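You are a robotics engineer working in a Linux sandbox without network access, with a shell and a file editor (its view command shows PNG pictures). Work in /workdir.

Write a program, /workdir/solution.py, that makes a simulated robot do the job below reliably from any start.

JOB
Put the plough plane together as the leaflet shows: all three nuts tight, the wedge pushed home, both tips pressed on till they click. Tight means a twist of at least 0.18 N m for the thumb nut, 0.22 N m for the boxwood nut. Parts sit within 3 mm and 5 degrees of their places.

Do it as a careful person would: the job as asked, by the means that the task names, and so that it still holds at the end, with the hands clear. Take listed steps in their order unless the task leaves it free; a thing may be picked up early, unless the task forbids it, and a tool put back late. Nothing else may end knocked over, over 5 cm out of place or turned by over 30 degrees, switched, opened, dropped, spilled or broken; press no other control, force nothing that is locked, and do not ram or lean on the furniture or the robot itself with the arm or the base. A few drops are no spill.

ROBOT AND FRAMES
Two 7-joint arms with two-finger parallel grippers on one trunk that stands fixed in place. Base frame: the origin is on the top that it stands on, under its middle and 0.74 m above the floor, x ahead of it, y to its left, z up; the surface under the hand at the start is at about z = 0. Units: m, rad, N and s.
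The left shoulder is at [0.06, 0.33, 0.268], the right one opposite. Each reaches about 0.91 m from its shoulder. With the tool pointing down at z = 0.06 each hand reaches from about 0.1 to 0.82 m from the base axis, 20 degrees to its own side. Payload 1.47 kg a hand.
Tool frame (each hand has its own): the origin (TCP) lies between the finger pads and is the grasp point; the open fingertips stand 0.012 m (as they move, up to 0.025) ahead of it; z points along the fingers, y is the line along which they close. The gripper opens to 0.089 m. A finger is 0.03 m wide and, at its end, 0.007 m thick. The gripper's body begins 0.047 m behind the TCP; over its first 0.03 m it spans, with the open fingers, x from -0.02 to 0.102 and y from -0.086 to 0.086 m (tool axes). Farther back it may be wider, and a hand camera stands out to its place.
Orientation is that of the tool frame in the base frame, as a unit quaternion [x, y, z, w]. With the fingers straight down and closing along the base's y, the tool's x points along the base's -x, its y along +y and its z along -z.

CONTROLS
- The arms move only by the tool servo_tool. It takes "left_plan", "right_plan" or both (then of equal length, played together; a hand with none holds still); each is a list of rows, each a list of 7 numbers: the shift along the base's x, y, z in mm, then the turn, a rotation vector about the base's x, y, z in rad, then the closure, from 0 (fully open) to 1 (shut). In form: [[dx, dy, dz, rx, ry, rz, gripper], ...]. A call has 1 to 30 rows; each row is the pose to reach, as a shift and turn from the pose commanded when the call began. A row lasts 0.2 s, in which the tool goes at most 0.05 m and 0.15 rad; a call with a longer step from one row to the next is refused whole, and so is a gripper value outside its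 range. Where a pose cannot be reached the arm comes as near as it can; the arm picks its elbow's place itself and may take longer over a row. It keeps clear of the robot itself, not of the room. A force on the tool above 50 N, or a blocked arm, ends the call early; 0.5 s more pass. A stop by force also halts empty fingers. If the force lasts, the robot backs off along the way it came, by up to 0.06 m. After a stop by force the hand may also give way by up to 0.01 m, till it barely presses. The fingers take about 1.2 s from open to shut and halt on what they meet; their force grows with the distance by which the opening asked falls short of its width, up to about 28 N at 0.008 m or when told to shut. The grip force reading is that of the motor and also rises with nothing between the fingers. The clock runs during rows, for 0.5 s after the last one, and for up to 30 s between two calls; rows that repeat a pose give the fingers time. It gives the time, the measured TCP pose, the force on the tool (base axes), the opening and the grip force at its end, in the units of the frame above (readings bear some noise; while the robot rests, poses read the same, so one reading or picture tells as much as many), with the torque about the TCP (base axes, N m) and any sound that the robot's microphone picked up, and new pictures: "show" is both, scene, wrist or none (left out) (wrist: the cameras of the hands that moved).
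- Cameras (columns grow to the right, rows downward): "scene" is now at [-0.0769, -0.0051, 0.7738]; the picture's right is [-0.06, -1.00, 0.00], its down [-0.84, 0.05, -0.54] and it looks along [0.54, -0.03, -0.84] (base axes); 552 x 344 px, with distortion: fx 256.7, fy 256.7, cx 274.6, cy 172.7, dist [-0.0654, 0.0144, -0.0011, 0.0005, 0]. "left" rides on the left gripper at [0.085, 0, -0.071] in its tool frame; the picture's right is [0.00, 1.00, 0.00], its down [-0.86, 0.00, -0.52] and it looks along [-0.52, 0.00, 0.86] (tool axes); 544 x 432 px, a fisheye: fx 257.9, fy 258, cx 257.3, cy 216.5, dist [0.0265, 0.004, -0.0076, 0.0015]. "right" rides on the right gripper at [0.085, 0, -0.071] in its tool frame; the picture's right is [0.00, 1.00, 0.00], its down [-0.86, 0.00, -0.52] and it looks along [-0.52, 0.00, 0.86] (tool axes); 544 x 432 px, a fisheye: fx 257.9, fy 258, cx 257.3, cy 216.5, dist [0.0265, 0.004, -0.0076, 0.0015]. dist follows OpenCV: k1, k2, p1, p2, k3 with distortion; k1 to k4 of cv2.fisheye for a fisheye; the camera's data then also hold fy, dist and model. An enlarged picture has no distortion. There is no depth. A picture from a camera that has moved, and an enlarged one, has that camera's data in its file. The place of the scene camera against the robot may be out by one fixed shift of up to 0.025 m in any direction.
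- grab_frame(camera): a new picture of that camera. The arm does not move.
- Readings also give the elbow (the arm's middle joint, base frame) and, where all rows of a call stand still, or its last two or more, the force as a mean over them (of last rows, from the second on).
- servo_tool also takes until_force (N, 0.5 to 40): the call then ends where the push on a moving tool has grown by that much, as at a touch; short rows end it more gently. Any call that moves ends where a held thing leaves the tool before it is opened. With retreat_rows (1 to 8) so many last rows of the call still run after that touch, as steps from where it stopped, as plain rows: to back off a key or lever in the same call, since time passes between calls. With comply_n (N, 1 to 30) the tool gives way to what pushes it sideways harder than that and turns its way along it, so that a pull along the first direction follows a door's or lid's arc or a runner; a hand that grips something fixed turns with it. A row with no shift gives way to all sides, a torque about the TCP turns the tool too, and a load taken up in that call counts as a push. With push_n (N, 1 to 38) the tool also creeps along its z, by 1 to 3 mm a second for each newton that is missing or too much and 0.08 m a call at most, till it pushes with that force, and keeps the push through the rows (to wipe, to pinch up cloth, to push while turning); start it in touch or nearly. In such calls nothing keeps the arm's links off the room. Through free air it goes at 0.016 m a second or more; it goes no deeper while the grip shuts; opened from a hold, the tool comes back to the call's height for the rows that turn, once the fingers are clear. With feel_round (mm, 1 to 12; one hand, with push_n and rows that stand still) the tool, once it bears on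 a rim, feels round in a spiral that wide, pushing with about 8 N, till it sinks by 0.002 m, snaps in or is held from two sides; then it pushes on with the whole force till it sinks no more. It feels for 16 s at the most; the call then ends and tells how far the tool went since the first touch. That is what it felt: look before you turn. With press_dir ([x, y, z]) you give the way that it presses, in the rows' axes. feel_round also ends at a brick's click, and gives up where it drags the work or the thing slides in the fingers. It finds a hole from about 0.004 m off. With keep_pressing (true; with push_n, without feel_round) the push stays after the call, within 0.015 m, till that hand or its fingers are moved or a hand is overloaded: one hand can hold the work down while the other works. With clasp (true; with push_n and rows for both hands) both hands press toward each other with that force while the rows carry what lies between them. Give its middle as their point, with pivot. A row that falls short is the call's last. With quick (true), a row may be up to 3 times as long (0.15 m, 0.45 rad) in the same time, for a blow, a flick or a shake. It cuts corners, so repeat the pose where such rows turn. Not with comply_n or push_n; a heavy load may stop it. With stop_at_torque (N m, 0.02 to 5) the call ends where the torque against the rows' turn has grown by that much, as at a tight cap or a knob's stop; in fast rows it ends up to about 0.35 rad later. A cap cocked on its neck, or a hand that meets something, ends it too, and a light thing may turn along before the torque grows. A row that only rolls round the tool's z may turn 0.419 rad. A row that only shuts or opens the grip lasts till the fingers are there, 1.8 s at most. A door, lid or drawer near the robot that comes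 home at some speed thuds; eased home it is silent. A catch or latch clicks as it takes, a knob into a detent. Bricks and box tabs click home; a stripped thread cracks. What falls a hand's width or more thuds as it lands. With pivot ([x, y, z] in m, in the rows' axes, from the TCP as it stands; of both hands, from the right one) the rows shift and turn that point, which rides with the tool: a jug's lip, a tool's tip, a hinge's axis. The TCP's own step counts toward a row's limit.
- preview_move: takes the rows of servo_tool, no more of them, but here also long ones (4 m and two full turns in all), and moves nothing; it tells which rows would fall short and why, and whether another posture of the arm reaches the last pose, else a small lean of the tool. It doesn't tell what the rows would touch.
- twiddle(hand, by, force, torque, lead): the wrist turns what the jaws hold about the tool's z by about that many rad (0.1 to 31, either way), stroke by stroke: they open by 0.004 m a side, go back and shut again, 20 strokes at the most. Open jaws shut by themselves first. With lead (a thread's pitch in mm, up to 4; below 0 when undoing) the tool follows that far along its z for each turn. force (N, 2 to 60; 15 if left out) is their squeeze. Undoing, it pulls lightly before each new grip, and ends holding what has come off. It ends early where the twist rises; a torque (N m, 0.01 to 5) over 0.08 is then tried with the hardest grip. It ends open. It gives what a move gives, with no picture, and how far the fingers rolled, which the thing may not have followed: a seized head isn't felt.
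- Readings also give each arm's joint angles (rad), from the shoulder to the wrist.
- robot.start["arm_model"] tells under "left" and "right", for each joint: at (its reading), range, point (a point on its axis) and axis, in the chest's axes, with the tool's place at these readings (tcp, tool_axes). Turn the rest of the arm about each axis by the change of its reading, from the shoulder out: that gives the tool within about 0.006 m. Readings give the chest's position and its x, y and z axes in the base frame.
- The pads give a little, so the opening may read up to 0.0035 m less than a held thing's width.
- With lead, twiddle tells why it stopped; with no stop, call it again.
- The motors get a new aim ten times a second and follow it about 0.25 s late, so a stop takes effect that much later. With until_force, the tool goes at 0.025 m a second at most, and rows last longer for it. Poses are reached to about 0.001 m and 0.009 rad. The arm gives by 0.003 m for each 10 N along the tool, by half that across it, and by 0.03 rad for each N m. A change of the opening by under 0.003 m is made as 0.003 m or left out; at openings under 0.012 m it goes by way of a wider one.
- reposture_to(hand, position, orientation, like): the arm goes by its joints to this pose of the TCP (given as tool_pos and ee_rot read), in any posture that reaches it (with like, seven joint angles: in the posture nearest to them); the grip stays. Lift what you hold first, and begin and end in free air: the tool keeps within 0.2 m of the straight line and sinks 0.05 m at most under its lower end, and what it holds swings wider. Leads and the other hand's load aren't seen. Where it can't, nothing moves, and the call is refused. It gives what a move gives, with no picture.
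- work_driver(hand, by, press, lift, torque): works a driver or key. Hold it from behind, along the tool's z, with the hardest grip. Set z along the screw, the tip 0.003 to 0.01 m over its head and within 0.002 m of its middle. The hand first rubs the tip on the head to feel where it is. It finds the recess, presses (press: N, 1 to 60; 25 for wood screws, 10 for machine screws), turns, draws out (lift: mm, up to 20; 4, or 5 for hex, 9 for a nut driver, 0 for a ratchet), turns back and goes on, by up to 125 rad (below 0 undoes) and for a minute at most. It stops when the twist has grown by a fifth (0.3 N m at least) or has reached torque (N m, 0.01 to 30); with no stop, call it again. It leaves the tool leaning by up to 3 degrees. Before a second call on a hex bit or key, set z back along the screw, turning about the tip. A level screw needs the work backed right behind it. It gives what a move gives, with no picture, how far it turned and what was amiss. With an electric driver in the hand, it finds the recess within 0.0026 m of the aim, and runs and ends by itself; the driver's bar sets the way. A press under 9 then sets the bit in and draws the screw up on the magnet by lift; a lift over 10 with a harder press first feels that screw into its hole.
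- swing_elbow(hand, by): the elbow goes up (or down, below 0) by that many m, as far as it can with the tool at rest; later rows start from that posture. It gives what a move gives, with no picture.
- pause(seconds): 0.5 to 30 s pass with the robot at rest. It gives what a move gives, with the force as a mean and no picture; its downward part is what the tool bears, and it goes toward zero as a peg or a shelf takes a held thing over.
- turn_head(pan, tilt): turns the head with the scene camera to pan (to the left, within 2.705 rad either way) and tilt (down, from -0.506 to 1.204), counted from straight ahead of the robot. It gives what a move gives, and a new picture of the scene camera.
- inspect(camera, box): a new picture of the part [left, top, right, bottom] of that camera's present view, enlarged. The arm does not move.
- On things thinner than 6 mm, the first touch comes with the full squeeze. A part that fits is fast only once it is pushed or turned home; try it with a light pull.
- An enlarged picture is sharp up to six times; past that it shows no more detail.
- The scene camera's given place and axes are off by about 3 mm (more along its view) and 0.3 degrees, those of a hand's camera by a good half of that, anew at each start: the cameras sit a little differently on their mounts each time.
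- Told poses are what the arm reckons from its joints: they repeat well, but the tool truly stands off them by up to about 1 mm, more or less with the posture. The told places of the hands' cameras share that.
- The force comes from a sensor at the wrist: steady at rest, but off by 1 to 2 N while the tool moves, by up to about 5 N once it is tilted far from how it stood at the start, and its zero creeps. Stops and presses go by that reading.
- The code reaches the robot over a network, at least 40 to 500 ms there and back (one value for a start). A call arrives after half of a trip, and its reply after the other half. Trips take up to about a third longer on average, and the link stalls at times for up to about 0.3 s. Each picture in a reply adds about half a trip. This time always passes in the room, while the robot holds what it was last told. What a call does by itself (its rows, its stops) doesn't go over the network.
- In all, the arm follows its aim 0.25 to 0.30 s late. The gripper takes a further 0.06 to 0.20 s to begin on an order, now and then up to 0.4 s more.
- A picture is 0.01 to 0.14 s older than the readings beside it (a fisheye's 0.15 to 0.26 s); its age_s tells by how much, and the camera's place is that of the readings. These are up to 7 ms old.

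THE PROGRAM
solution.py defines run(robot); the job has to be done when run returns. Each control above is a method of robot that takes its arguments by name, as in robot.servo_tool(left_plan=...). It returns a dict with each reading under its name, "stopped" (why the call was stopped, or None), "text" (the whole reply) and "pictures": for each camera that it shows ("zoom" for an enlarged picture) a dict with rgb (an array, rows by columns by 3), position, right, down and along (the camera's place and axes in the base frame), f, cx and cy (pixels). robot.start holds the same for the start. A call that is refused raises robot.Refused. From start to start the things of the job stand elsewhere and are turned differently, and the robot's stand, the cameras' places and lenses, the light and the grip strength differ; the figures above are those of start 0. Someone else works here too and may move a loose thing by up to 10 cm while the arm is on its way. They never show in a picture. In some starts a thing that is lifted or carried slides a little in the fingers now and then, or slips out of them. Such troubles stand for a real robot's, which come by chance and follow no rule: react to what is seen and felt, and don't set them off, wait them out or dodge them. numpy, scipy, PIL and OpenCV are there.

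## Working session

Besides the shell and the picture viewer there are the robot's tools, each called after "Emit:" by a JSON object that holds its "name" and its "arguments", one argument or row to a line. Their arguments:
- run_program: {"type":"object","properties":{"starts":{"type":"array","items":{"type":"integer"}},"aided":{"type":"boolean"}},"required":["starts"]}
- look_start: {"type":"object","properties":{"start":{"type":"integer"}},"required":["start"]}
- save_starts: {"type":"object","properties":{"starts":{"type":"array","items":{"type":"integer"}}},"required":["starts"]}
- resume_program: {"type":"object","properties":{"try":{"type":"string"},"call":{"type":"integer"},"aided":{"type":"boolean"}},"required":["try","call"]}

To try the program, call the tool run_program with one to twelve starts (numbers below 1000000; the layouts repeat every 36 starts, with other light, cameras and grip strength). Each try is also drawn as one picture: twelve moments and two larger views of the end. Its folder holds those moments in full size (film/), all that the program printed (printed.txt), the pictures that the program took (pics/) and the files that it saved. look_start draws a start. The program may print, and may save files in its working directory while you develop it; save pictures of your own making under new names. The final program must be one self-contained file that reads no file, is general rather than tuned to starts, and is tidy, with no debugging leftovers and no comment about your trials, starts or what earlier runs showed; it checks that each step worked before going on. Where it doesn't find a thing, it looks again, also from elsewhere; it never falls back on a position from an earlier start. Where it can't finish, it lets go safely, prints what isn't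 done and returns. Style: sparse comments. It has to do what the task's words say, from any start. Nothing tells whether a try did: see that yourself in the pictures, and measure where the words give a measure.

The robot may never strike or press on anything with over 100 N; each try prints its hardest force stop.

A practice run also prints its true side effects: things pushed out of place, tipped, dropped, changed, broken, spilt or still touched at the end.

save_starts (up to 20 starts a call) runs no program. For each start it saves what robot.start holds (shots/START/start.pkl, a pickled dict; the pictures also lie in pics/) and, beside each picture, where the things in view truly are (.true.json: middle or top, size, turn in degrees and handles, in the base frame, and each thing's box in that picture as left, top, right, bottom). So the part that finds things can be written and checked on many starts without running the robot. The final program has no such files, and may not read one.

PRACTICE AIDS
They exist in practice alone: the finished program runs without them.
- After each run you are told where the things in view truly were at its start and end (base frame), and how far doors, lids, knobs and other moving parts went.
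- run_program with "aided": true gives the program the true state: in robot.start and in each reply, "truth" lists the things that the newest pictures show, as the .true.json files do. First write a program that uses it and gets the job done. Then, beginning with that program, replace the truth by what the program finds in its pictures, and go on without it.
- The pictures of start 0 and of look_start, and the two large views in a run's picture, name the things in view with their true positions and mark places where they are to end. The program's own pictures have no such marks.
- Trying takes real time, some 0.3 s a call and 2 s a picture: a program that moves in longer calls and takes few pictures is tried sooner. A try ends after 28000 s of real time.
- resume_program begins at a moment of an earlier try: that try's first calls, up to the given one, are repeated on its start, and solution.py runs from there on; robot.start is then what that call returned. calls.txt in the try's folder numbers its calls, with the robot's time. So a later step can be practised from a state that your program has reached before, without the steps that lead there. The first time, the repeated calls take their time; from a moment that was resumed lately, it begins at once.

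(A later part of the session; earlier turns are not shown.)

View /workdir/runs/055_start303/film.png

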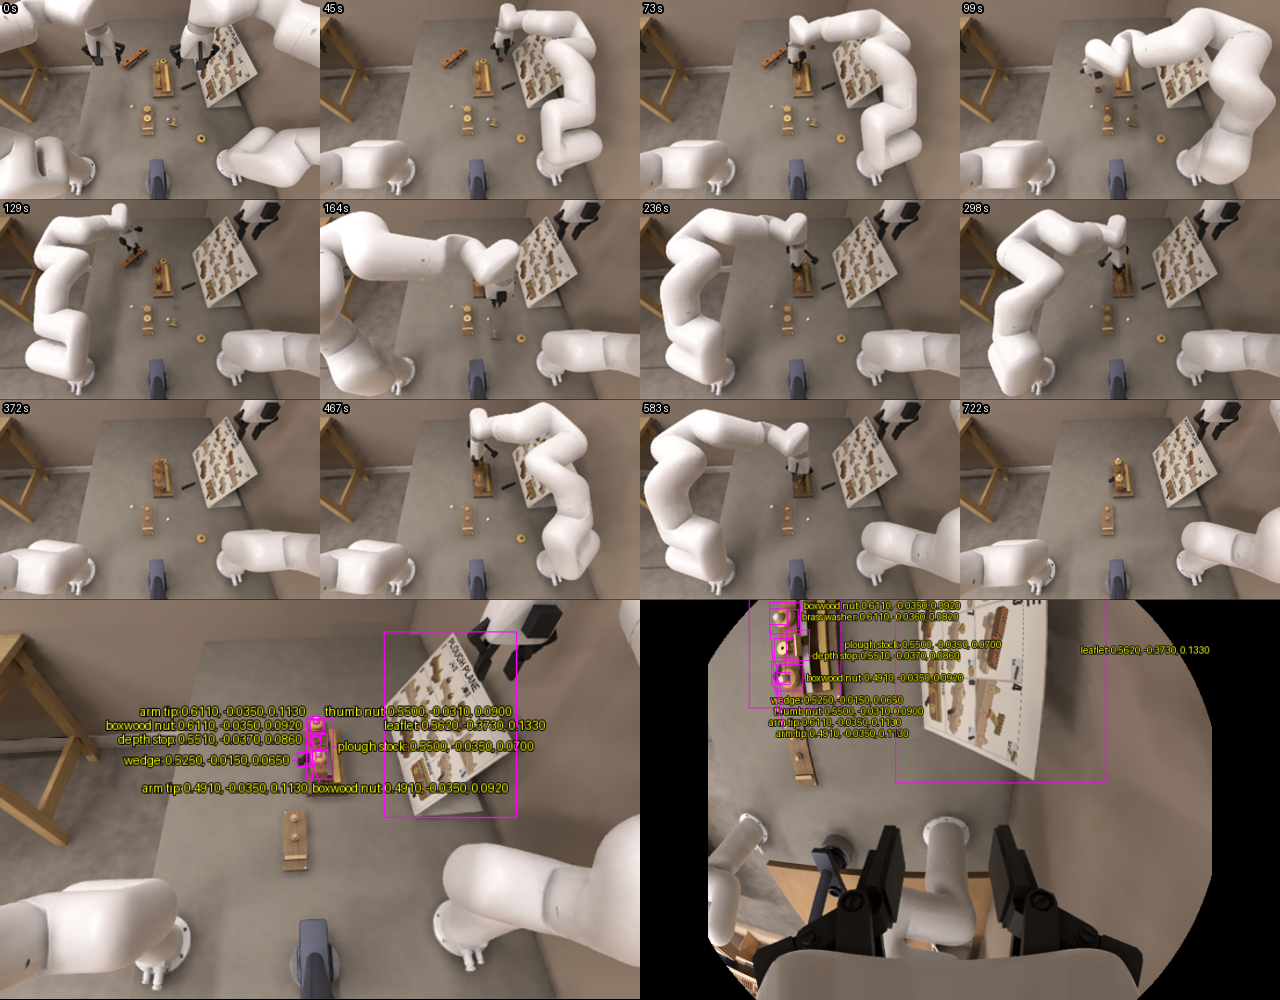

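View /workdir/runs/055_start304/film.png

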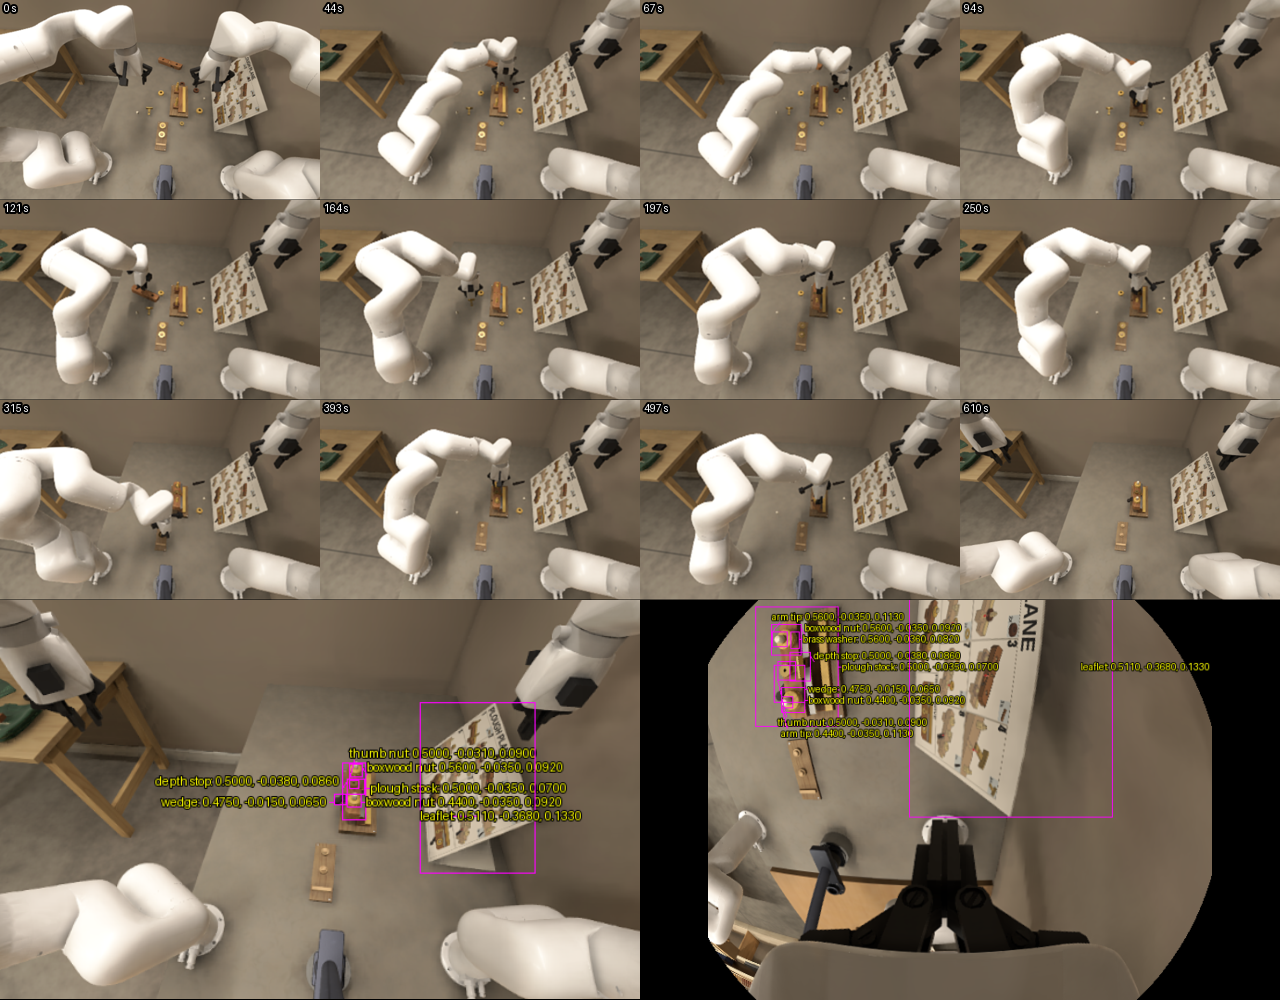

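```bash
cd /workdir && for s in 303 304; do echo == $s; cat runs/055_start$s/printed.txt | tail -40; ls runs/055_start$s/film; done
```

```text
== 303
With the depth stop: the depth stop was not caught by the fingers.
With the boxwood nut: the part slipped out of the fingers.
The plough plane is assembled.
00_0s.png
01_45s.png
02_73s.png
03_99s.png
04_129s.png
05_164s.png
06_236s.png
07_298s.png
08_372s.png
09_467s.png
10_583s.png
11_722s.png
== 304
With the depth stop: the depth stop is not where it was.
The plough plane is assembled.
00_0s.png
01_44s.png
02_67s.png
03_94s.png
04_121s.png
05_164s.png
06_197s.png
07_250s.png
08_315s.png
09_393s.png
10_497s.png
11_610s.png
```

Emit:
{"name": "run_program", "arguments": {
  "starts": [312,313,314,315,316,497,318,319,320,321,322,323]
}}

```text
start 312: the program ran to its end; ended at 699 s after 278 calls; force stops 0; side effects: none; picture: runs/056_start312/film.png
truly, at the start (base frame, m): plough stock middle [0.471, 0.409, 0.02], turned 54.0 degrees; wedge middle [0.578, 0.314, 0.006], turned 178.0 degrees; depth stop middle [0.258, 0.247, 0.009], turned -64.0 degrees; spacer collar middle [0.531, 0.162, 0.006], turned -35.0 degrees; brass washer middle [0.191, 0.099, 0.019], turned -135.0 degrees; spacer collar middle [0.526, 0.079, 0.006], turned -61.0 degrees; brass washer middle [0.152, 0.06, 0.019], turned -135.0 degrees; thumb nut middle [0.28, -0.079, 0.008], turned 164.0 degrees; boxwood nut middle [0.034, 0.108, 0.008], turned -121.0 degrees; arm tip middle [0.216, 0.211, 0.009], turned -58.0 degrees; boxwood nut middle [0.312, 0.048, 0.008], turned 71.0 degrees; arm tip middle [0.289, 0.195, 0.009], turned -164.0 degrees; leaflet middle [0.591, -0.052, 0.133], turned -135.0 degrees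; plough fence middle [0.393, 0.173, 0.061], turned -135.0 degrees
truly, at the end (base frame, m): plough stock middle [0.38, 0.187, 0.07], turned -135.0 degrees; wedge middle [0.348, 0.184, 0.065], turned -5.0 degrees; depth stop middle [0.381, 0.186, 0.086], turned -134.0 degrees; spacer collar middle [0.422, 0.23, 0.044], turned -20.0 degrees; brass washer middle [0.422, 0.23, 0.082], turned -149.0 degrees; spacer collar middle [0.337, 0.145, 0.044], turned -121.0 degrees; brass washer middle [0.337, 0.145, 0.082], turned -149.0 degrees; thumb nut middle [0.377, 0.19, 0.09], turned -96.0 degrees; boxwood nut middle [0.337, 0.145, 0.092], turned -26.0 degrees; arm tip middle [0.337, 0.145, 0.113], turned -13.0 degrees; boxwood nut middle [0.422, 0.23, 0.092], turned -135.0 degrees; arm tip middle [0.422, 0.23, 0.113], turned 91.0 degrees
The plough plane is assembled.

start 313: the program ran to its end; ended at 655 s after 287 calls; force stops 0; side effects: none; picture: runs/056_start313/film.png
truly, at the start (base frame, m): plough stock middle [0.861, 0.005, 0.02], turned -28.0 degrees; wedge middle [0.652, -0.154, 0.006], turned -79.0 degrees; depth stop middle [0.367, 0.022, 0.009], turned 107.0 degrees; spacer collar middle [0.532, 0.082, 0.006], turned -81.0 degrees; brass washer middle [0.305, 0.035, 0.019], turned -180.0 degrees; spacer collar middle [0.712, -0.096, 0.006], turned 65.0 degrees; brass washer middle [0.25, 0.035, 0.019], turned 180.0 degrees; thumb nut middle [0.183, -0.049, 0.008], turned 112.0 degrees; boxwood nut middle [0.461, -0.204, 0.008], turned -169.0 degrees; arm tip middle [0.32, -0.189, 0.009], turned 120.0 degrees; boxwood nut middle [0.214, -0.246, 0.008], turned 70.0 degrees; arm tip middle [0.532, 0.024, 0.009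], turned 37.0 degrees; leaflet middle [0.535, -0.372, 0.133], turned -179.0 degrees; plough fence middle [0.5, -0.056, 0.061], turned 180.0 degrees
truly, at the end (base frame, m): plough stock middle [0.501, -0.036, 0.07], turned -180.0 degrees; wedge middle [0.476, -0.015, 0.065], turned -50.0 degrees; depth stop middle [0.5, -0.038, 0.086], turned -180.0 degrees; spacer collar middle [0.561, -0.036, 0.044], turned -80.0 degrees; brass washer middle [0.561, -0.035, 0.082], turned -164.0 degrees; brass washer middle [0.441, -0.036, 0.082], turned -163.0 degrees; thumb nut middle [0.5, -0.032, 0.09], turned -71.0 degrees; boxwood nut middle [0.56, -0.035, 0.092], turned -12.0 degrees; arm tip middle [0.44, -0.036, 0.113], turned 135.0 degrees; boxwood nut middle [0.44, -0.036, 0.092], turned -121.0 degrees; arm tip middle [0.56, -0.035, 0.113], turned 84.0 degrees; leaflet middle [0.535, -0.372, 0.133], turned -179.0 degrees
With the arm tip: the arm tip is not where it was.
The plough plane is assembled.

start 314: the program ran to its end; ended at 613 s after 276 calls; force stops 0; side effects: none; picture: runs/056_start314/film.png
truly, at the start (base frame, m): plough stock middle [0.312, -0.112, 0.02], turned 178.0 degrees; wedge middle [0.146, 0.051, 0.006], turned 88.0 degrees; depth stop middle [0.508, -0.123, 0.009], turned 150.0 degrees; spacer collar middle [0.19, -0.218, 0.006], turned -34.0 degrees; brass washer middle [0.595, -0.035, 0.019], turned 0.0 degrees; spacer collar middle [0.254, 0.112, 0.006], turned 146.0 degrees; brass washer middle [0.65, -0.035, 0.019], turned 0.0 degrees; thumb nut middle [0.581, 0.034, 0.008], turned -135.0 degrees; boxwood nut middle [0.452, 0.165, 0.008], turned 47.0 degrees; arm tip middle [0.753, 0.066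, 0.009], turned -168.0 degrees; boxwood nut middle [0.658, 0.052, 0.008], turned -165.0 degrees; arm tip middle [0.547, 0.155, 0.009], turned 114.0 degrees; plough fence middle [0.4, 0.056, 0.061], turned 0.0 degrees; leaflet middle [0.397, 0.364, 0.133], turned 4.0 degrees
truly, at the end (base frame, m): plough stock middle [0.4, 0.036, 0.07], turned 0.0 degrees; wedge middle [0.425, 0.015, 0.065], turned 130.0 degrees; depth stop middle [0.4, 0.038, 0.086], turned 0.0 degrees; spacer collar middle [0.46, 0.036, 0.044], turned -34.0 degrees; brass washer middle [0.34, 0.035, 0.082], turned 16.0 degrees; spacer collar middle [0.34, 0.036, 0.044], turned -154.0 degrees; thumb nut middle [0.4, 0.032, 0.09], turned -64.0 degrees; boxwood nut middle [0.339, 0.036, 0.092], turned -172.0 degrees; arm tip middle [0.459, 0.036, 0.113], turned 177.0 degrees; boxwood nut middle [0.459, 0.036, 0.092], turned -11.0 degrees; arm tip middle [0.339, 0.036, 0.113], turned 114.0 degrees; leaflet middle [0.397, 0.364, 0.133], turned 4.0 degrees
The plough plane is assembled.

start 315: the program ran to its end; ended at 831 s after 351 calls; force stops 0; side effects: none; picture: runs/056_start315/film.png
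truly, at the start (base frame, m): plough stock middle [0.75, 0.138, 0.02], turned 6.0 degrees; wedge middle [0.559, -0.163, 0.006], turned -12.0 degrees; depth stop middle [0.272, -0.179, 0.009], turned -115.0 degrees; spacer collar middle [0.614, 0.039, 0.006], turned -108.0 degrees; brass washer middle [0.305, 0.035, 0.019], turned -180.0 degrees; spacer collar middle [0.776, -0.052, 0.006], turned 60.0 degrees; brass washer middle [0.25, 0.035, 0.019], turned -180.0 degrees; thumb nut middle [0.366, -0.166, 0.008], turned -81.0 degrees; boxwood nut middle [0.174, 0.122, 0.008], turned -88.0 degrees; arm tip middle [0.451, -0.166, 0.009], turned -113.0 degrees; boxwood nut middle [0.22, -0.027, 0.008], turned -153.0 degrees; arm tip middle [0.379, 0.02, 0.009], turned 176.0 degrees; plough fence middle [0.5, -0.056, 0.061], turned -180.0 degrees; leaflet middle [0.495, -0.342, 0.133], turned -177.0 degrees
truly, at the end (base frame, m): plough stock middle [0.5, -0.036, 0.07], turned -180.0 degrees; wedge middle [0.475, -0.015, 0.065], turned -50.0 degrees; depth stop middle [0.5, -0.038, 0.086], turned 180.0 degrees; spacer collar middle [0.56, -0.036, 0.044], turned -99.0 degrees; brass washer middle [0.559, -0.036, 0.082], turned -165.0 degrees; spacer collar middle [0.44, -0.035, 0.044], turned 90.0 degrees; brass washer middle [0.44, -0.036, 0.082], turned -165.0 degrees; thumb nut middle [0.5, -0.032, 0.09], turned 80.0 degrees; boxwood nut middle [0.44, -0.035, 0.092], turned 66.0 degrees; arm tip middle [0.44, -0.035, 0.113], turned -113.0 degrees; boxwood nut middle [0.56, -0.035, 0.092], turned 32.0 degrees; arm tip middle [0.56, -0.035, 0.113], turned -139.0 degrees; leaflet middle [0.495, -0.342, 0.133], turned -177.0 degrees
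With the stock: the stock is not where it was.
With the stock: the part slipped out of the fingers.
With the depth stop: the part slipped out of the fingers.
With the boxwood nut: the boxwood nut is not tight on its seat.
With the boxwood nut: the boxwood nut is not tight on its seat.
The plough plane is assembled.

start 316: the program ran to its end; ended at 576 s after 262 calls; force stops 0; side effects: none; picture: runs/056_start316/film.png
truly, at the start (base frame, m): plough stock middle [0.689, 0.094, 0.02], turned 80.0 degrees; wedge middle [0.479, 0.103, 0.006], turned -104.0 degrees; depth stop middle [0.329, -0.2, 0.009], turned -145.0 degrees; spacer collar middle [0.725, -0.13, 0.006], turned -55.0 degrees; brass washer middle [0.305, 0.035, 0.019], turned -180.0 degrees; spacer collar middle [0.805, -0.215, 0.006], turned 145.0 degrees; brass washer middle [0.25, 0.035, 0.019], turned -180.0 degrees; thumb nut middle [0.399, 0.107, 0.008], turned 10.0 degrees; boxwood nut middle [0.15, -0.088, 0.008], turned -86.0 degrees; arm tip middle [0.439, -0.137, 0.009], turned 116.0 degrees; boxwood nut middle [0.24, -0.022, 0.008], turned 75.0 degrees; arm tip middle [0.301, 0.104, 0.009], turned 177.0 degrees; leaflet middle [0.493, -0.357, 0.133], turned 178.0 degrees; plough fence middle [0.5, -0.056, 0.061], turned -180.0 degrees
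truly, at the end (base frame, m): plough stock middle [0.5, -0.035, 0.07], turned -180.0 degrees; wedge middle [0.475, -0.015, 0.065], turned -50.0 degrees; depth stop middle [0.5, -0.038, 0.086], turned 180.0 degrees; spacer collar middle [0.561, -0.035, 0.044], turned -38.0 degrees; brass washer middle [0.56, -0.036, 0.082], turned -165.0 degrees; spacer collar middle [0.44, -0.035, 0.044], turned 176.0 degrees; brass washer middle [0.44, -0.036, 0.082], turned -164.0 degrees; thumb nut middle [0.5, -0.031, 0.09], turned 141.0 degrees; boxwood nut middle [0.44, -0.035, 0.092], turned 83.0 degrees; arm tip middle [0.56, -0.035, 0.113], turned 176.0 degrees; boxwood nut middle [0.56, -0.035, 0.092], turned -98.0 degrees; arm tip middle [0.44, -0.035, 0.113], turned 178.0 degrees; leaflet middle [0.493, -0.357, 0.133], turned 178.0 degrees
The plough plane is assembled.

start 497: the program ran to its end; ended at 662 s after 285 calls; force stops 0; side effects: none; picture: runs/056_start497/film.png
truly, at the start (base frame, m): plough stock middle [0.749, -0.078, 0.02], turned 32.0 degrees; wedge middle [0.49, -0.198, 0.006], turned -40.0 degrees; depth stop middle [0.436, 0.027, 0.021], turned -7.0 degrees; spacer collar middle [0.352, -0.151, 0.006], turned 60.0 degrees; brass washer middle [0.305, 0.035, 0.019], turned -180.0 degrees; spacer collar middle [0.425, 0.033, 0.006], turned 128.0 degrees; brass washer middle [0.25, 0.035, 0.019], turned 180.0 degrees; thumb nut middle [0.354, 0.123, 0.008], turned 30.0 degrees; boxwood nut middle [0.186, -0.228, 0.008], turned 85.0 degrees; arm tip middle [0.432, 0.148, 0.009], turned 44.0 degrees; boxwood nut middle [0.271, -0.042, 0.008], turned -18.0 degrees; arm tip middle [0.404, -0.128, 0.009], turned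 127.0 degrees; leaflet middle [0.491, -0.375, 0.133], turned 179.0 degrees; plough fence middle [0.5, -0.056, 0.061], turned 180.0 degrees
truly, at the end (base frame, m): plough stock middle [0.499, -0.036, 0.07], turned -180.0 degrees; wedge middle [0.474, -0.015, 0.065], turned -50.0 degrees; depth stop middle [0.5, -0.038, 0.086], turned -180.0 degrees; spacer collar middle [0.439, -0.036, 0.044], turned 75.0 degrees; brass washer middle [0.56, -0.035, 0.082], turned -165.0 degrees; spacer collar middle [0.56, -0.036, 0.044], turned -158.0 degrees; brass washer middle [0.44, -0.036, 0.082], turned -164.0 degrees; thumb nut middle [0.499, -0.032, 0.09], turned 161.0 degrees; boxwood nut middle [0.439, -0.035, 0.092], turned -103.0 degrees; arm tip middle [0.439, -0.035, 0.113], turned 29.0 degrees; boxwood nut middle [0.559, -0.035, 0.092], turned 153.0 degrees; arm tip middle [0.559, -0.035, 0.113], turned -173.0 degrees; leaflet middle [0.491, -0.375, 0.133], turned 179.0 degrees
The plough plane is assembled.

start 318: the program ran to its end; ended at 617 s after 266 calls; force stops 0; side effects: none; picture: runs/056_start318/film.png
truly, at the start (base frame, m): plough stock middle [0.295, -0.117, 0.02], turned 88.0 degrees; wedge middle [0.126, -0.039, 0.006], turned -27.0 degrees; depth stop middle [0.597, 0.184, 0.009], turned -141.0 degrees; spacer collar middle [0.267, 0.098, 0.006], turned -174.0 degrees; brass washer middle [0.695, -0.035, 0.019], turned 0.0 degrees; spacer collar middle [0.499, -0.049, 0.006], turned -1.0 degrees; brass washer middle [0.75, -0.035, 0.019], turned 0.0 degrees; thumb nut middle [0.604, 0.233, 0.008], turned -166.0 degrees; boxwood nut middle [0.393, -0.098, 0.008], turned -135.0 degrees; arm tip middle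 [0.351, 0.142, 0.009], turned 134.0 degrees; boxwood nut middle [0.494, 0.214, 0.008], turned -92.0 degrees; arm tip middle [0.515, -0.101, 0.009], turned -99.0 degrees; leaflet middle [0.48, 0.374, 0.133], turned -2.0 degrees; plough fence middle [0.5, 0.056, 0.061], turned 0.0 degrees
truly, at the end (base frame, m): plough stock middle [0.499, 0.036, 0.07], turned 0.0 degrees; wedge middle [0.524, 0.015, 0.065], turned 130.0 degrees; depth stop middle [0.5, 0.038, 0.086], turned 0.0 degrees; spacer collar middle [0.559, 0.035, 0.044], turned 156.0 degrees; brass washer middle [0.44, 0.036, 0.082], turned 15.0 degrees; spacer collar middle [0.439, 0.036, 0.044], turned 14.0 degrees; brass washer middle [0.56, 0.035, 0.082], turned 0.0 degrees; thumb nut middle [0.499, 0.032, 0.09], turned 10.0 degrees; boxwood nut middle [0.439, 0.036, 0.092], turned 21.0 degrees; arm tip middle [0.559, 0.036, 0.113], turned 104.0 degrees; boxwood nut middle [0.559, 0.036, 0.092], turned 48.0 degrees; arm tip middle [0.439, 0.036, 0.113], turned -85.0 degrees; leaflet middle [0.48, 0.374, 0.133], turned -2.0 degrees
The plough plane is assembled.

start 319: the program ran to its end; ended at 615 s after 277 calls; force stops 0; side effects: none; picture: runs/056_start319/film.png
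truly, at the start (base frame, m): plough stock middle [0.695, 0.188, 0.02], turned 33.0 degrees; wedge middle [0.624, 0.032, 0.006], turned -12.0 degrees; depth stop middle [0.242, -0.23, 0.009], turned -62.0 degrees; spacer collar middle [0.838, 0.032, 0.006], turned -89.0 degrees; brass washer middle [0.305, 0.035, 0.019], turned -180.0 degrees; spacer collar middle [0.596, -0.176, 0.006], turned -128.0 degrees; brass washer middle [0.25, 0.035, 0.019], turned 180.0 degrees; thumb nut middle [0.32, -0.023, 0.008], turned 79.0 degrees; boxwood nut middle [0.477, -0.135, 0.008], turned 172.0 degrees; arm tip middle [0.491, 0.045, 0.009], turned 75.0 degrees; boxwood nut middle [0.382, 0.05, 0.008], turned -48.0 degrees; arm tip middle [0.364, -0.183, 0.009], turned 178.0 degrees; plough fence middle [0.5, -0.056, 0.061], turned 180.0 degrees; leaflet middle [0.566, -0.361, 0.133], turned 175.0 degrees
truly, at the end (base frame, m): plough stock middle [0.5, -0.036, 0.07], turned -180.0 degrees; wedge middle [0.475, -0.015, 0.065], turned -50.0 degrees; depth stop middle [0.5, -0.038, 0.086], turned -180.0 degrees; spacer collar middle [0.44, -0.035, 0.044], turned -114.0 degrees; brass washer middle [0.56, -0.036, 0.082], turned -165.0 degrees; spacer collar middle [0.56, -0.036, 0.044], turned -113.0 degrees; brass washer middle [0.44, -0.036, 0.082], turned -164.0 degrees; thumb nut middle [0.5, -0.032, 0.09], turned -103.0 degrees; boxwood nut middle [0.56, -0.036, 0.092], turned 13.0 degrees; arm tip middle [0.56, -0.036, 0.113], turned -1.0 degrees; boxwood nut middle [0.44, -0.035, 0.092], turned 60.0 degrees; arm tip middle [0.44, -0.035, 0.113], turned 163.0 degrees; leaflet middle [0.566, -0.361, 0.133], turned 175.0 degrees
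The plough plane is assembled.

start 320: the program ran to its end; ended at 764 s after 354 calls; force stops 0; side effects: none; picture: runs/056_start320/film.png
truly, at the start (base frame, m): plough stock middle [0.796, 0.015, 0.02], turned -165.0 degrees; wedge middle [0.565, -0.181, 0.006], turned 4.0 degrees; depth stop middle [0.34, -0.049, 0.009], turned -51.0 degrees; spacer collar middle [0.634, 0.027, 0.006], turned -176.0 degrees; brass washer middle [0.305, 0.035, 0.019], turned -180.0 degrees; spacer collar middle [0.675, -0.123, 0.006], turned -174.0 degrees; brass washer middle [0.25, 0.035, 0.019], turned -180.0 degrees; thumb nut middle [0.52, 0.028, 0.008], turned 115.0 degrees; boxwood nut middle [0.384, -0.14, 0.008], turned -129.0 degrees; arm tip middle [0.46, -0.12, 0.009], turned 66.0 degrees; boxwood nut middle [0.23, -0.08, 0.008], turned 152.0 degrees; arm tip middle [0.433, 0.02, 0.009], turned 75.0 degrees; leaflet middle [0.516, -0.346, 0.133], turned -172.0 degrees; plough fence middle [0.5, -0.056, 0.061], turned -180.0 degrees
truly, at the end (base frame, m): plough stock middle [0.5, -0.034, 0.07], turned -180.0 degrees; wedge middle [0.475, -0.014, 0.065], turned -50.0 degrees; depth stop middle [0.5, -0.036, 0.086], turned -180.0 degrees; spacer collar middle [0.56, -0.035, 0.044], turned 125.0 degrees; brass washer middle [0.561, -0.034, 0.082], turned -165.0 degrees; brass washer middle [0.44, -0.034, 0.082], turned -164.0 degrees; thumb nut middle [0.5, -0.03, 0.09], turned -55.0 degrees; boxwood nut middle [0.56, -0.034, 0.092], turned 75.0 degrees; arm tip middle [0.56, -0.034, 0.113], turned 127.0 degrees; boxwood nut middle [0.44, -0.034, 0.092], turned -36.0 degrees; arm tip middle [0.44, -0.034, 0.113], turned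 133.0 degrees; leaflet middle [0.516, -0.346, 0.133], turned -172.0 degrees
With the spacer collar: the spacer collar is not where it was.
With the thumb nut: the part slipped out of the fingers.
With the thumb nut: the part slipped out of the fingers.
With the arm tip: no hand can get at the arm tip.
With the arm tip: the arm tip lies where no hand can get at it.
The plough plane is assembled.

start 321: the program ran to its end; ended at 594 s after 265 calls; force stops 0; side effects: none; picture: runs/056_start321/film.png
truly, at the start (base frame, m): plough stock middle [0.248, -0.093, 0.02], turned 81.0 degrees; wedge middle [0.316, 0.2, 0.006], turned 66.0 degrees; depth stop middle [0.785, 0.079, 0.009], turned 14.0 degrees; spacer collar middle [0.407, -0.052, 0.006], turned -42.0 degrees; brass washer middle [0.695, -0.035, 0.019], turned 0.0 degrees; spacer collar middle [0.153, 0.172, 0.006], turned -154.0 degrees; brass washer middle [0.75, -0.035, 0.019], turned 0.0 degrees; thumb nut middle [0.626, 0.165, 0.008], turned 105.0 degrees; boxwood nut middle [0.346, 0.071, 0.008], turned -146.0 degrees; arm tip middle [0.569, -0.022, 0.009], turned 103.0 degrees; boxwood nut middle [0.536, 0.16, 0.008], turned 62.0 degrees; arm tip middle [0.515, -0.112, 0.009], turned 7.0 degrees; plough fence middle [0.5, 0.056, 0.061], turned 0.0 degrees; leaflet middle [0.595, 0.354, 0.133], turned -1.0 degrees
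truly, at the end (base frame, m): plough stock middle [0.499, 0.036, 0.07], turned 0.0 degrees; wedge middle [0.524, 0.015, 0.065], turned 130.0 degrees; depth stop middle [0.5, 0.038, 0.086], turned 0.0 degrees; spacer collar middle [0.439, 0.036, 0.044], turned -44.0 degrees; brass washer middle [0.439, 0.035, 0.082], turned 18.0 degrees; spacer collar middle [0.559, 0.036, 0.044], turned 145.0 degrees; brass washer middle [0.559, 0.036, 0.082], turned 0.0 degrees; thumb nut middle [0.499, 0.032, 0.09], turned -139.0 degrees; boxwood nut middle [0.559, 0.036, 0.092], turned 11.0 degrees; arm tip middle [0.439, 0.036, 0.113], turned -153.0 degrees; boxwood nut middle [0.439, 0.036, 0.092], turned -156.0 degrees; arm tip middle [0.559, 0.035, 0.113], turned 7.0 degrees; leaflet middle [0.595, 0.354, 0.133], turned -1.0 degrees
The plough plane is assembled.

start 322: the program ran to its end; ended at 696 s after 280 calls; force stops 0; side effects: none; picture: runs/056_start322/film.png
truly, at the start (base frame, m): plough stock middle [0.695, -0.066, 0.02], turned 96.0 degrees; wedge middle [0.505, 0.124, 0.006], turned 156.0 degrees; depth stop middle [0.363, -0.156, 0.009], turned 178.0 degrees; spacer collar middle [0.75, 0.085, 0.006], turned 33.0 degrees; brass washer middle [0.205, 0.035, 0.019], turned -180.0 degrees; spacer collar middle [0.644, 0.126, 0.006], turned 59.0 degrees; brass washer middle [0.15, 0.035, 0.019], turned -180.0 degrees; thumb nut middle [0.256, 0.042, 0.008], turned 60.0 degrees; boxwood nut middle [0.1, 0.125, 0.008], turned -46.0 degrees; arm tip middle [0.434, -0.143, 0.009], turned 122.0 degrees; boxwood nut middle [0.214, -0.125, 0.008], turned -153.0 degrees; arm tip middle [0.348, 0.039, 0.009], turned 6.0 degrees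; leaflet middle [0.477, -0.361, 0.133], turned 175.0 degrees; plough fence middle [0.4, -0.056, 0.061], turned -180.0 degrees
truly, at the end (base frame, m): plough stock middle [0.4, -0.036, 0.07], turned 180.0 degrees; wedge middle [0.375, -0.015, 0.065], turned -50.0 degrees; depth stop middle [0.4, -0.038, 0.086], turned 180.0 degrees; spacer collar middle [0.341, -0.036, 0.044], turned -13.0 degrees; brass washer middle [0.46, -0.035, 0.082], turned -157.0 degrees; spacer collar middle [0.461, -0.036, 0.044], turned 29.0 degrees; brass washer middle [0.341, -0.036, 0.082], turned 149.0 degrees; thumb nut middle [0.4, -0.031, 0.09], turned 132.0 degrees; boxwood nut middle [0.34, -0.035, 0.092], turned 111.0 degrees; arm tip middle [0.34, -0.035, 0.113], turned 107.0 degrees; boxwood nut middle [0.46, -0.035, 0.092], turned 23.0 degrees; arm tip middle [0.46, -0.035, 0.113], turned -69.0 degrees; leaflet middle [0.477, -0.361, 0.133], turned 175.0 degrees
The plough plane is assembled.

start 323: the program ran to its end; ended at 743 s after 294 calls; force stops 0; side effects: none; picture: runs/056_start323/film.png
truly, at the start (base frame, m): plough stock middle [0.356, -0.141, 0.02], turned 3.0 degrees; wedge middle [0.19, 0.138, 0.006], turned 44.0 degrees; depth stop middle [0.554, 0.209, 0.019], turned 17.0 degrees; spacer collar middle [0.57, -0.042, 0.006], turned -159.0 degrees; brass washer middle [0.695, -0.035, 0.019], turned 0.0 degrees; spacer collar middle [0.471, 0.227, 0.006], turned -106.0 degrees; brass washer middle [0.75, -0.035, 0.019], turned 0.0 degrees; thumb nut middle [0.567, 0.189, 0.008], turned -71.0 degrees; boxwood nut middle [0.777, 0.294, 0.008], turned -150.0 degrees; arm tip middle [0.439, -0.041, 0.009], turned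 -127.0 degrees; boxwood nut middle [0.635, 0.179, 0.008], turned -22.0 degrees; arm tip middle [0.499, 0.17, 0.009], turned -87.0 degrees; plough fence middle [0.5, 0.056, 0.061], turned 0.0 degrees; leaflet middle [0.436, 0.376, 0.133], turned 2.0 degrees
truly, at the end (base frame, m): plough stock middle [0.499, 0.035, 0.07], turned 0.0 degrees; wedge middle [0.524, 0.015, 0.065], turned 130.0 degrees; depth stop middle [0.499, 0.037, 0.086], turned 0.0 degrees; spacer collar middle [0.44, 0.036, 0.044], turned -144.0 degrees; brass washer middle [0.44, 0.035, 0.082], turned 16.0 degrees; spacer collar middle [0.56, 0.035, 0.044], turned -123.0 degrees; brass washer middle [0.56, 0.035, 0.082], turned 10.0 degrees; thumb nut middle [0.499, 0.031, 0.09], turned 42.0 degrees; boxwood nut middle [0.559, 0.035, 0.092], turned -71.0 degrees; arm tip middle [0.439, 0.035, 0.113], turned -61.0 degrees; boxwood nut middle [0.439, 0.035, 0.092], turned 91.0 degrees; arm tip middle [0.559, 0.035, 0.113], turned -102.0 degrees; leaflet middle [0.436, 0.376, 0.133], turned 2.0 degrees
With the depth stop: the depth stop is not where it was.
With the boxwood nut: the left arm has no clear way.
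The plough plane is assembled.
```

```bash
cd /workdir; grep -n "not tight" solution.py; head -c 1500 runs/056_start315/calls.txt; wc runs/056_start315/calls.txt
```

```text
2150:            raise Failed(f"the {kind.name} is not tight on its seat")
1 1.7 s inspect
2 2.1 s inspect
3 2.5 s inspect
4 7.9 s servo_tool
5 9.4 s servo_tool
6 14.5 s servo_tool
7 16.9 s servo_tool
8 17.1 s inspect
9 17.2 s inspect
10 17.4 s inspect
11 17.5 s inspect
12 17.7 s inspect
13 17.8 s inspect
14 18.0 s inspect
15 18.1 s inspect
16 39.5 s inspect
17 39.7 s inspect
18 44.5 s servo_tool
19 45.9 s servo_tool
20 46.0 s inspect
21 48.8 s servo_tool
22 50.4 s servo_tool
23 52.8 s servo_tool
24 52.9 s inspect
25 53.4 s inspect
26 54.9 s servo_tool
27 56.8 s servo_tool
28 60.2 s servo_tool
29 62.1 s servo_tool
30 63.4 s servo_tool
31 63.5 s inspect
32 69.2 s servo_tool
33 69.2 s inspect
34 69.4 s inspect
35 74.0 s servo_tool
36 75.7 s servo_tool
37 75.8 s inspect
38 78.5 s servo_tool
39 80.3 s servo_tool
40 83.6 s servo_tool
41 83.7 s inspect
42 85.1 s servo_tool
43 87.0 s servo_tool
44 90.5 s servo_tool
45 91.5 s servo_tool
46 92.8 s servo_tool
47 92.9 s inspect
48 96.6 s servo_tool
49 98.2 s servo_tool
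50 98.3 s inspect
51 98.5 s inspect
52 103.5 s servo_tool
53 104.9 s servo_tool
54 105.0 s inspect
55 107.6 s servo_tool
56 107.7 s inspect
57 107.9 s inspect
58 108.0 s inspect
59 108.2 s inspect
60 126.3 s servo_tool
61 126.4 s inspect
62 135.6 s servo_tool
63 137.6 s servo_tool
64 139.6 s servo_tool
65 141.2 s servo_tool
66 143.8 s servo_tool
67 143.9 s inspect
68 144.1 s inspect
69 144.2 s inspect
70 144.4 s inspect
71 168.7 s servo_tool
72 168.8 s inspect
73 178.0 s servo_tool
74 179.9 s servo_tool
75 186.2 s servo_tool
76 187.9 s servo_too 351 1404 7678 runs/056_start315/calls.txt
```

View /workdir/runs/056_start315/film.png

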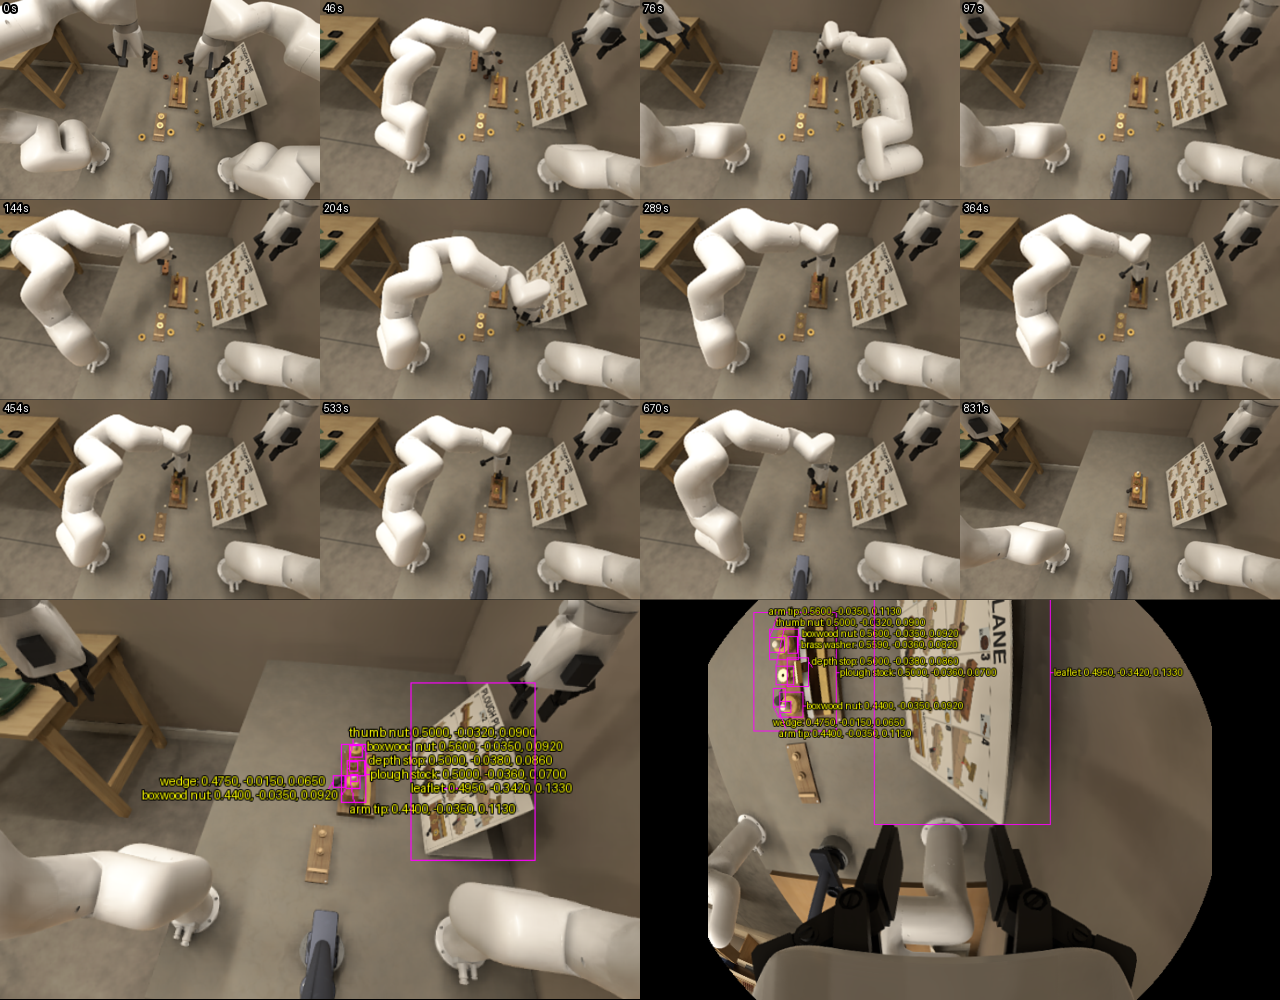

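View /workdir/runs/056_start320/film.png

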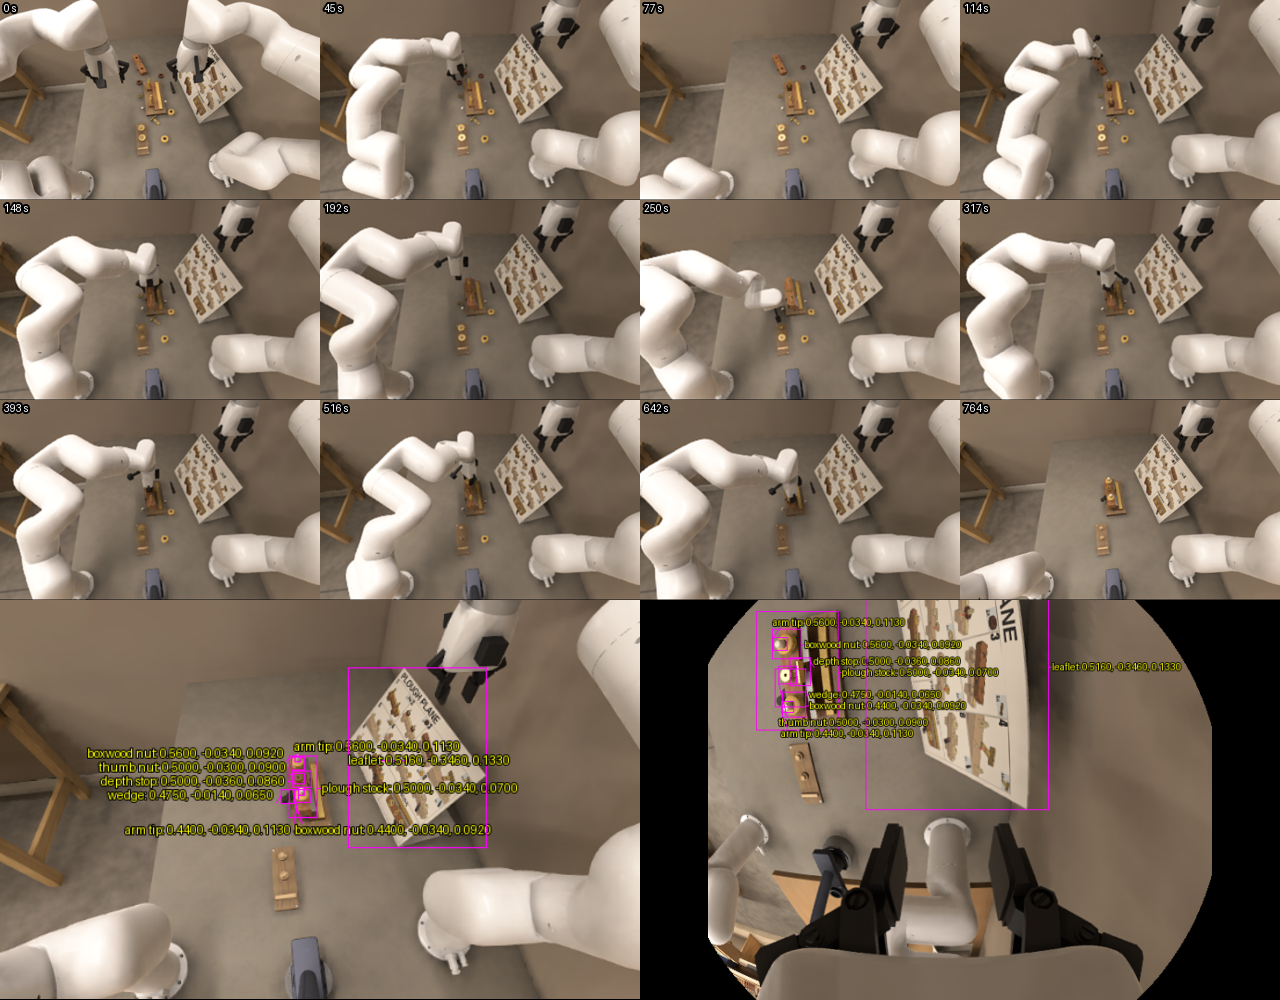

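```bash
cd /workdir && sed -n 2085,2285p solution.py
```

```text
            rig.grip(h, 0)
            raise Failed(f"the {seat.kind.name} has not taken the thread")
        seat.hub = heading(goal.m[:, 0])
        rig.shift(h, -UP * 0.004)
        self.leave_on(seat, 0.0065)
        seat.part.pose = seat.place.shifted(UP * (thread.run - thread.pitch * seat.sweep / 2 / np.pi))

    def roll(self, angle, width, pace=0.41, sink=0.0, lift=0.0, end=None, **options):
        """Set the fingers to this width, then roll the upright tool; tells whether the twist stopped it."""
        rig, h = self.rig, self.hand
        rows, n = [rig.row(h, rig.pose(h), width)], int(abs(angle) / pace) + 1
        rows += [[0, 0, (lift - sink * i / n) / MM, 0, 0, angle * i / n, rig.closure[h]] for i in range(0 if lift else 1, n + 1)]
        if end is not None:
            rows.append([*map(float, (end - rig.pose(h).p) / MM), 0, 0, angle, rig.closure[h]])
        return "torque grew" in str(rig.servo(h, rows, **options)["stopped"])

    def pull_up(self, limit):
        """Turn the nut slowly in the hardest grip, kept centred on it, and tell the greatest twist that it took."""
        rig, h = self.rig, self.hand
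        force, idle, greatest = rig.force(h), rig.twist(h), 0.0
        rig.grip(h, 0)
        for _ in range(3):
            rig.shift(h, np.clip(0.0006 * (rig.force(h) - force) * [1, 1, 0], -0.002, 0.002))
            if self.roll(-0.63, 0, 0.07, stop_at_torque=max(0.05, limit - (rig.twist(h) - idle))):
                return limit
            greatest = max(greatest, rig.twist(h) - idle)
        return greatest

    def tighten(self, seat):
        """Run the nut down with quick light strokes, and pull it up."""
        rig, h, kind, thread = self.rig, self.hand, seat.kind, THREADS[seat.kind]
        _, _, width, low = kind.grips[0]
        hub, loose = seat.place.p + UP * (low + finger_reach(width)), width + 0.0065
        out, sink = (seat.part.pose.p - seat.place.p)[2], thread.pitch * seat.sweep / 2 / np.pi
        if norm(rig.pose(h).p - hub - UP * out) > 0.008:
            above = Pose(hub + UP * (out + 0.035), pointing(seat.hub))
            self.go(h, [(above, [above.turned(-UP * a) for a in np.linspace(0, seat.sweep, 4)])])
            rig.grip(h, loose)
        if rig.pose(h).tilt > 0.012 or norm(rig.pose(h).p - hub - UP * out) > 0.003:
            rig.move(h, Pose(hub + UP * out, pointing(heading(rig.pose(h).m[:, 0]))), 0.01)

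        def regrip():
            back = (seat.hub - heading(rig.pose(h).m[:, 0]) + 0.3) % (2 * np.pi) - 0.3
            self.roll(float(back), loose, lift=0.008 * (kind is THUMB), end=hub + UP * max(0.0, out))

        slips = 0
        for _ in range(9):
            while True:
                regrip()
                idle = rig.force(h)
                snug = self.roll(-float(seat.sweep), width - 0.004, sink=np.clip(out + 0.0005, 0, sink), stop_at_torque=thread.snug)
                hub[:2] += np.clip(0.0003 * (rig.force(h) - idle)[:2], -0.001, 0.001)
                out -= sink / 2 if snug else sink
                if snug or out < -0.004:
                    break
            regrip()
            limit = thread.tight if slips < 2 else thread.least
            twist = self.pull_up(limit)
            slips += twist > thread.snug
            if twist >= limit:
                break
        rig.grip(h, loose)
        rig.shift(h, UP * 0.04)
        seat.part.pose = seat.place
        if self.gap(seat) > 0.0025 or twist < limit:
            raise Failed(f"the {kind.name} is not tight on its seat")

    def enter_wedge(self, seat):
        rig, h, way = self.rig, self.hand, self.room.fence.m @ seat.way
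        goal = self.feel_in(seat, self.bring(seat), 0.018, 2, 0.0014)
        rig.move(h, goal.shifted(way * 0.014), 0.003, until_force=5)
        if (rig.pose(h).p - goal.p) @ way > 0.022:
            raise Failed("the wedge sticks")
        self.leave_on(seat, 0.006)
        rig.shift(h, UP * 0.022)

    def drive_wedge(self, seat):
        """Push the wedge's head with the side of the shut fingers till its taper binds."""
        rig, h, way = self.rig, self.hand, self.room.fence.m @ seat.way
        facing = min((heading(way), heading(-way)), key=lambda a: abs(wrap(a - heading(rig.pose(h).m[:, 0]))))
        for force in (7, 9, 13, 18):
            out = self.gap(seat) if force > 7 else (seat.part.pose.p - seat.place.p) @ way
            if out < -0.0005:
                break
            home = Pose(seat.place([0.062, 0, -0.004]) + UP * finger_reach(0), pointing(facing))
            behind = home.shifted(way * (out + 0.008))
            rig.move(h, behind.shifted(UP * max(0.024, rig.pose(h).p[2] - behind.p[2])))
            if rig.width(h) > 0.003:
                rig.grip(h, 0)
            rig.move(h, behind, 0.01)
            rig.move(h, home.shifted(-way * 0.02), 0.004, until_force=force)
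            rig.move(h, home.shifted(way * 0.008), 0.01)
            rig.move(h, home.shifted(UP * 0.062 - way * 0.025 * (level(facing) @ way > 0)))
            seat.part.pose = seat.place
        if out > 0.002:
            raise Failed("the wedge does not go home")

    def set_tip(self, seat):
        rig, h = self.rig, self.hand
        goal, rig.clicked = self.bring(seat), False
        goal = self.feel_in(seat, goal.shifted(self.nudge(seat, 1, 0.0009)), 0.007, 3, 0.0012)
        rig.move(h, goal.shifted(-UP * 0.016), 0.002, until_force=14)
        rig.move(h, goal.shifted(-UP * 0.001))
        self.leave_on(seat)
        rig.shift(h, UP * 0.035)

    def press_tip(self, seat):
        for force in (20, 30, None):
            out = self.gap(seat)
            if self.rig.clicked:
                return
            if force:
                self.touch(seat.place.p + UP * TIP.height, max(out, 0), 0, force)
        raise Failed("the tip has not clicked")

    # ------------------------------------------------------------ the whole

    def recover(self, seat, trouble):
        """Get the hand clear after a mishap, and find out where things are."""
        rig, h = self.rig, self.hand
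        lost = trouble.part if isinstance(trouble, Missing) else None
        if self.carried and rig.width(h) < rig.least_width[h]:
            lost, seat.place = self.let_go(), self.expected(seat)
            if lost.kind is seat.kind and seat.finish == self.tamp and norm((lost.pose.p - seat.place.p)[:2]) < 0.01:
                seat.part, lost.fitted = lost, True
                return
            self.room.forget(lost)
        elif self.carried:
            self.draw_back(seat)
            if seat.starts % 3 == 0 or isinstance(trouble, Awkward):
                self.shelve(self.carried.kind)
        if lost:
            self.search(lost.middle * [1, 1, 0], lost.kind)

    def draw_back(self, seat):
        """Take the carried part out of its seat's way in, if it is there."""
        rig, h, way = self.rig, self.hand, self.room.fence.m @ seat.way
        rig.row(h, rig.pose(h), 0)
        if seat.place is not None:
            off = rig.pose(h)(self.grasp.tool.inv().p) - seat.place.p
            if norm(np.cross(off, way)) < 0.01 and off @ way < seat.depth + 0.008:
                rig.shift(h, way * (seat.depth + 0.01 - off @ way), step=0.01)

    def fill(self, seat):
        trouble = None
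        for attempt in range(14):
            try:
                if trouble:
                    self.recover(seat, trouble)
                trouble = None
                if seat.part is None and not self.carried:
                    self.pick(seat)
                if self.carried and (self.carried.kind is not seat.kind or self.grasp.lie):
                    self.shelve(self.carried.kind)
                if self.carried:
                    seat.starts += 1
                    seat.begin(seat)
                if seat.part:
                    return seat.finish(seat)
            except Hopeless:
                raise
            except Failed as failure:
                print(f"With the {seat.kind.name}: {failure}.")
                trouble, seat.tries = failure, seat.tries + 1
        raise Hopeless(f"the {seat.kind.name} could not be fitted")

    def abandon(self):
        """Lower the carried part till it rests on whatever is below, and let go of it."""
        rig, h = self.rig, self.hand
        rig.shift(h, -UP * rig.pose(h).p[2], step=0.005, until_force=4)
        self.let_go()
        rig.move(h, backed(rig.pose(h)))

    def withdraw(self, seat):
        """Let go of everything and move both hands clear."""
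        unload = (lambda: self.draw_back(seat), lambda: self.shelve(self.carried.kind), self.abandon)
        for step in (*unload, *(lambda h=h: self.park(h) for h in HANDS)):
            try:
                if self.carried or step not in unload:
                    step()
            except Failed as trouble:
                print(f"While moving clear: {trouble}.")

    def run(self):
        done = 0
        try:
            self.find_fence()
            self.search()
            for seat in self.seats:
                self.fill(seat)
                done += 1
        except Failed as trouble:
            print(f"Stopped: {trouble}. Not done: {', '.join(seat.kind.name for seat in self.seats[done:])}.")
        if self.room.fence is not None:
            self.withdraw(self.seats[done % len(self.seats)])
        if done == len(self.seats):
            print("The plough plane is assembled.")


def run(robot):
    Job(robot).run()
```

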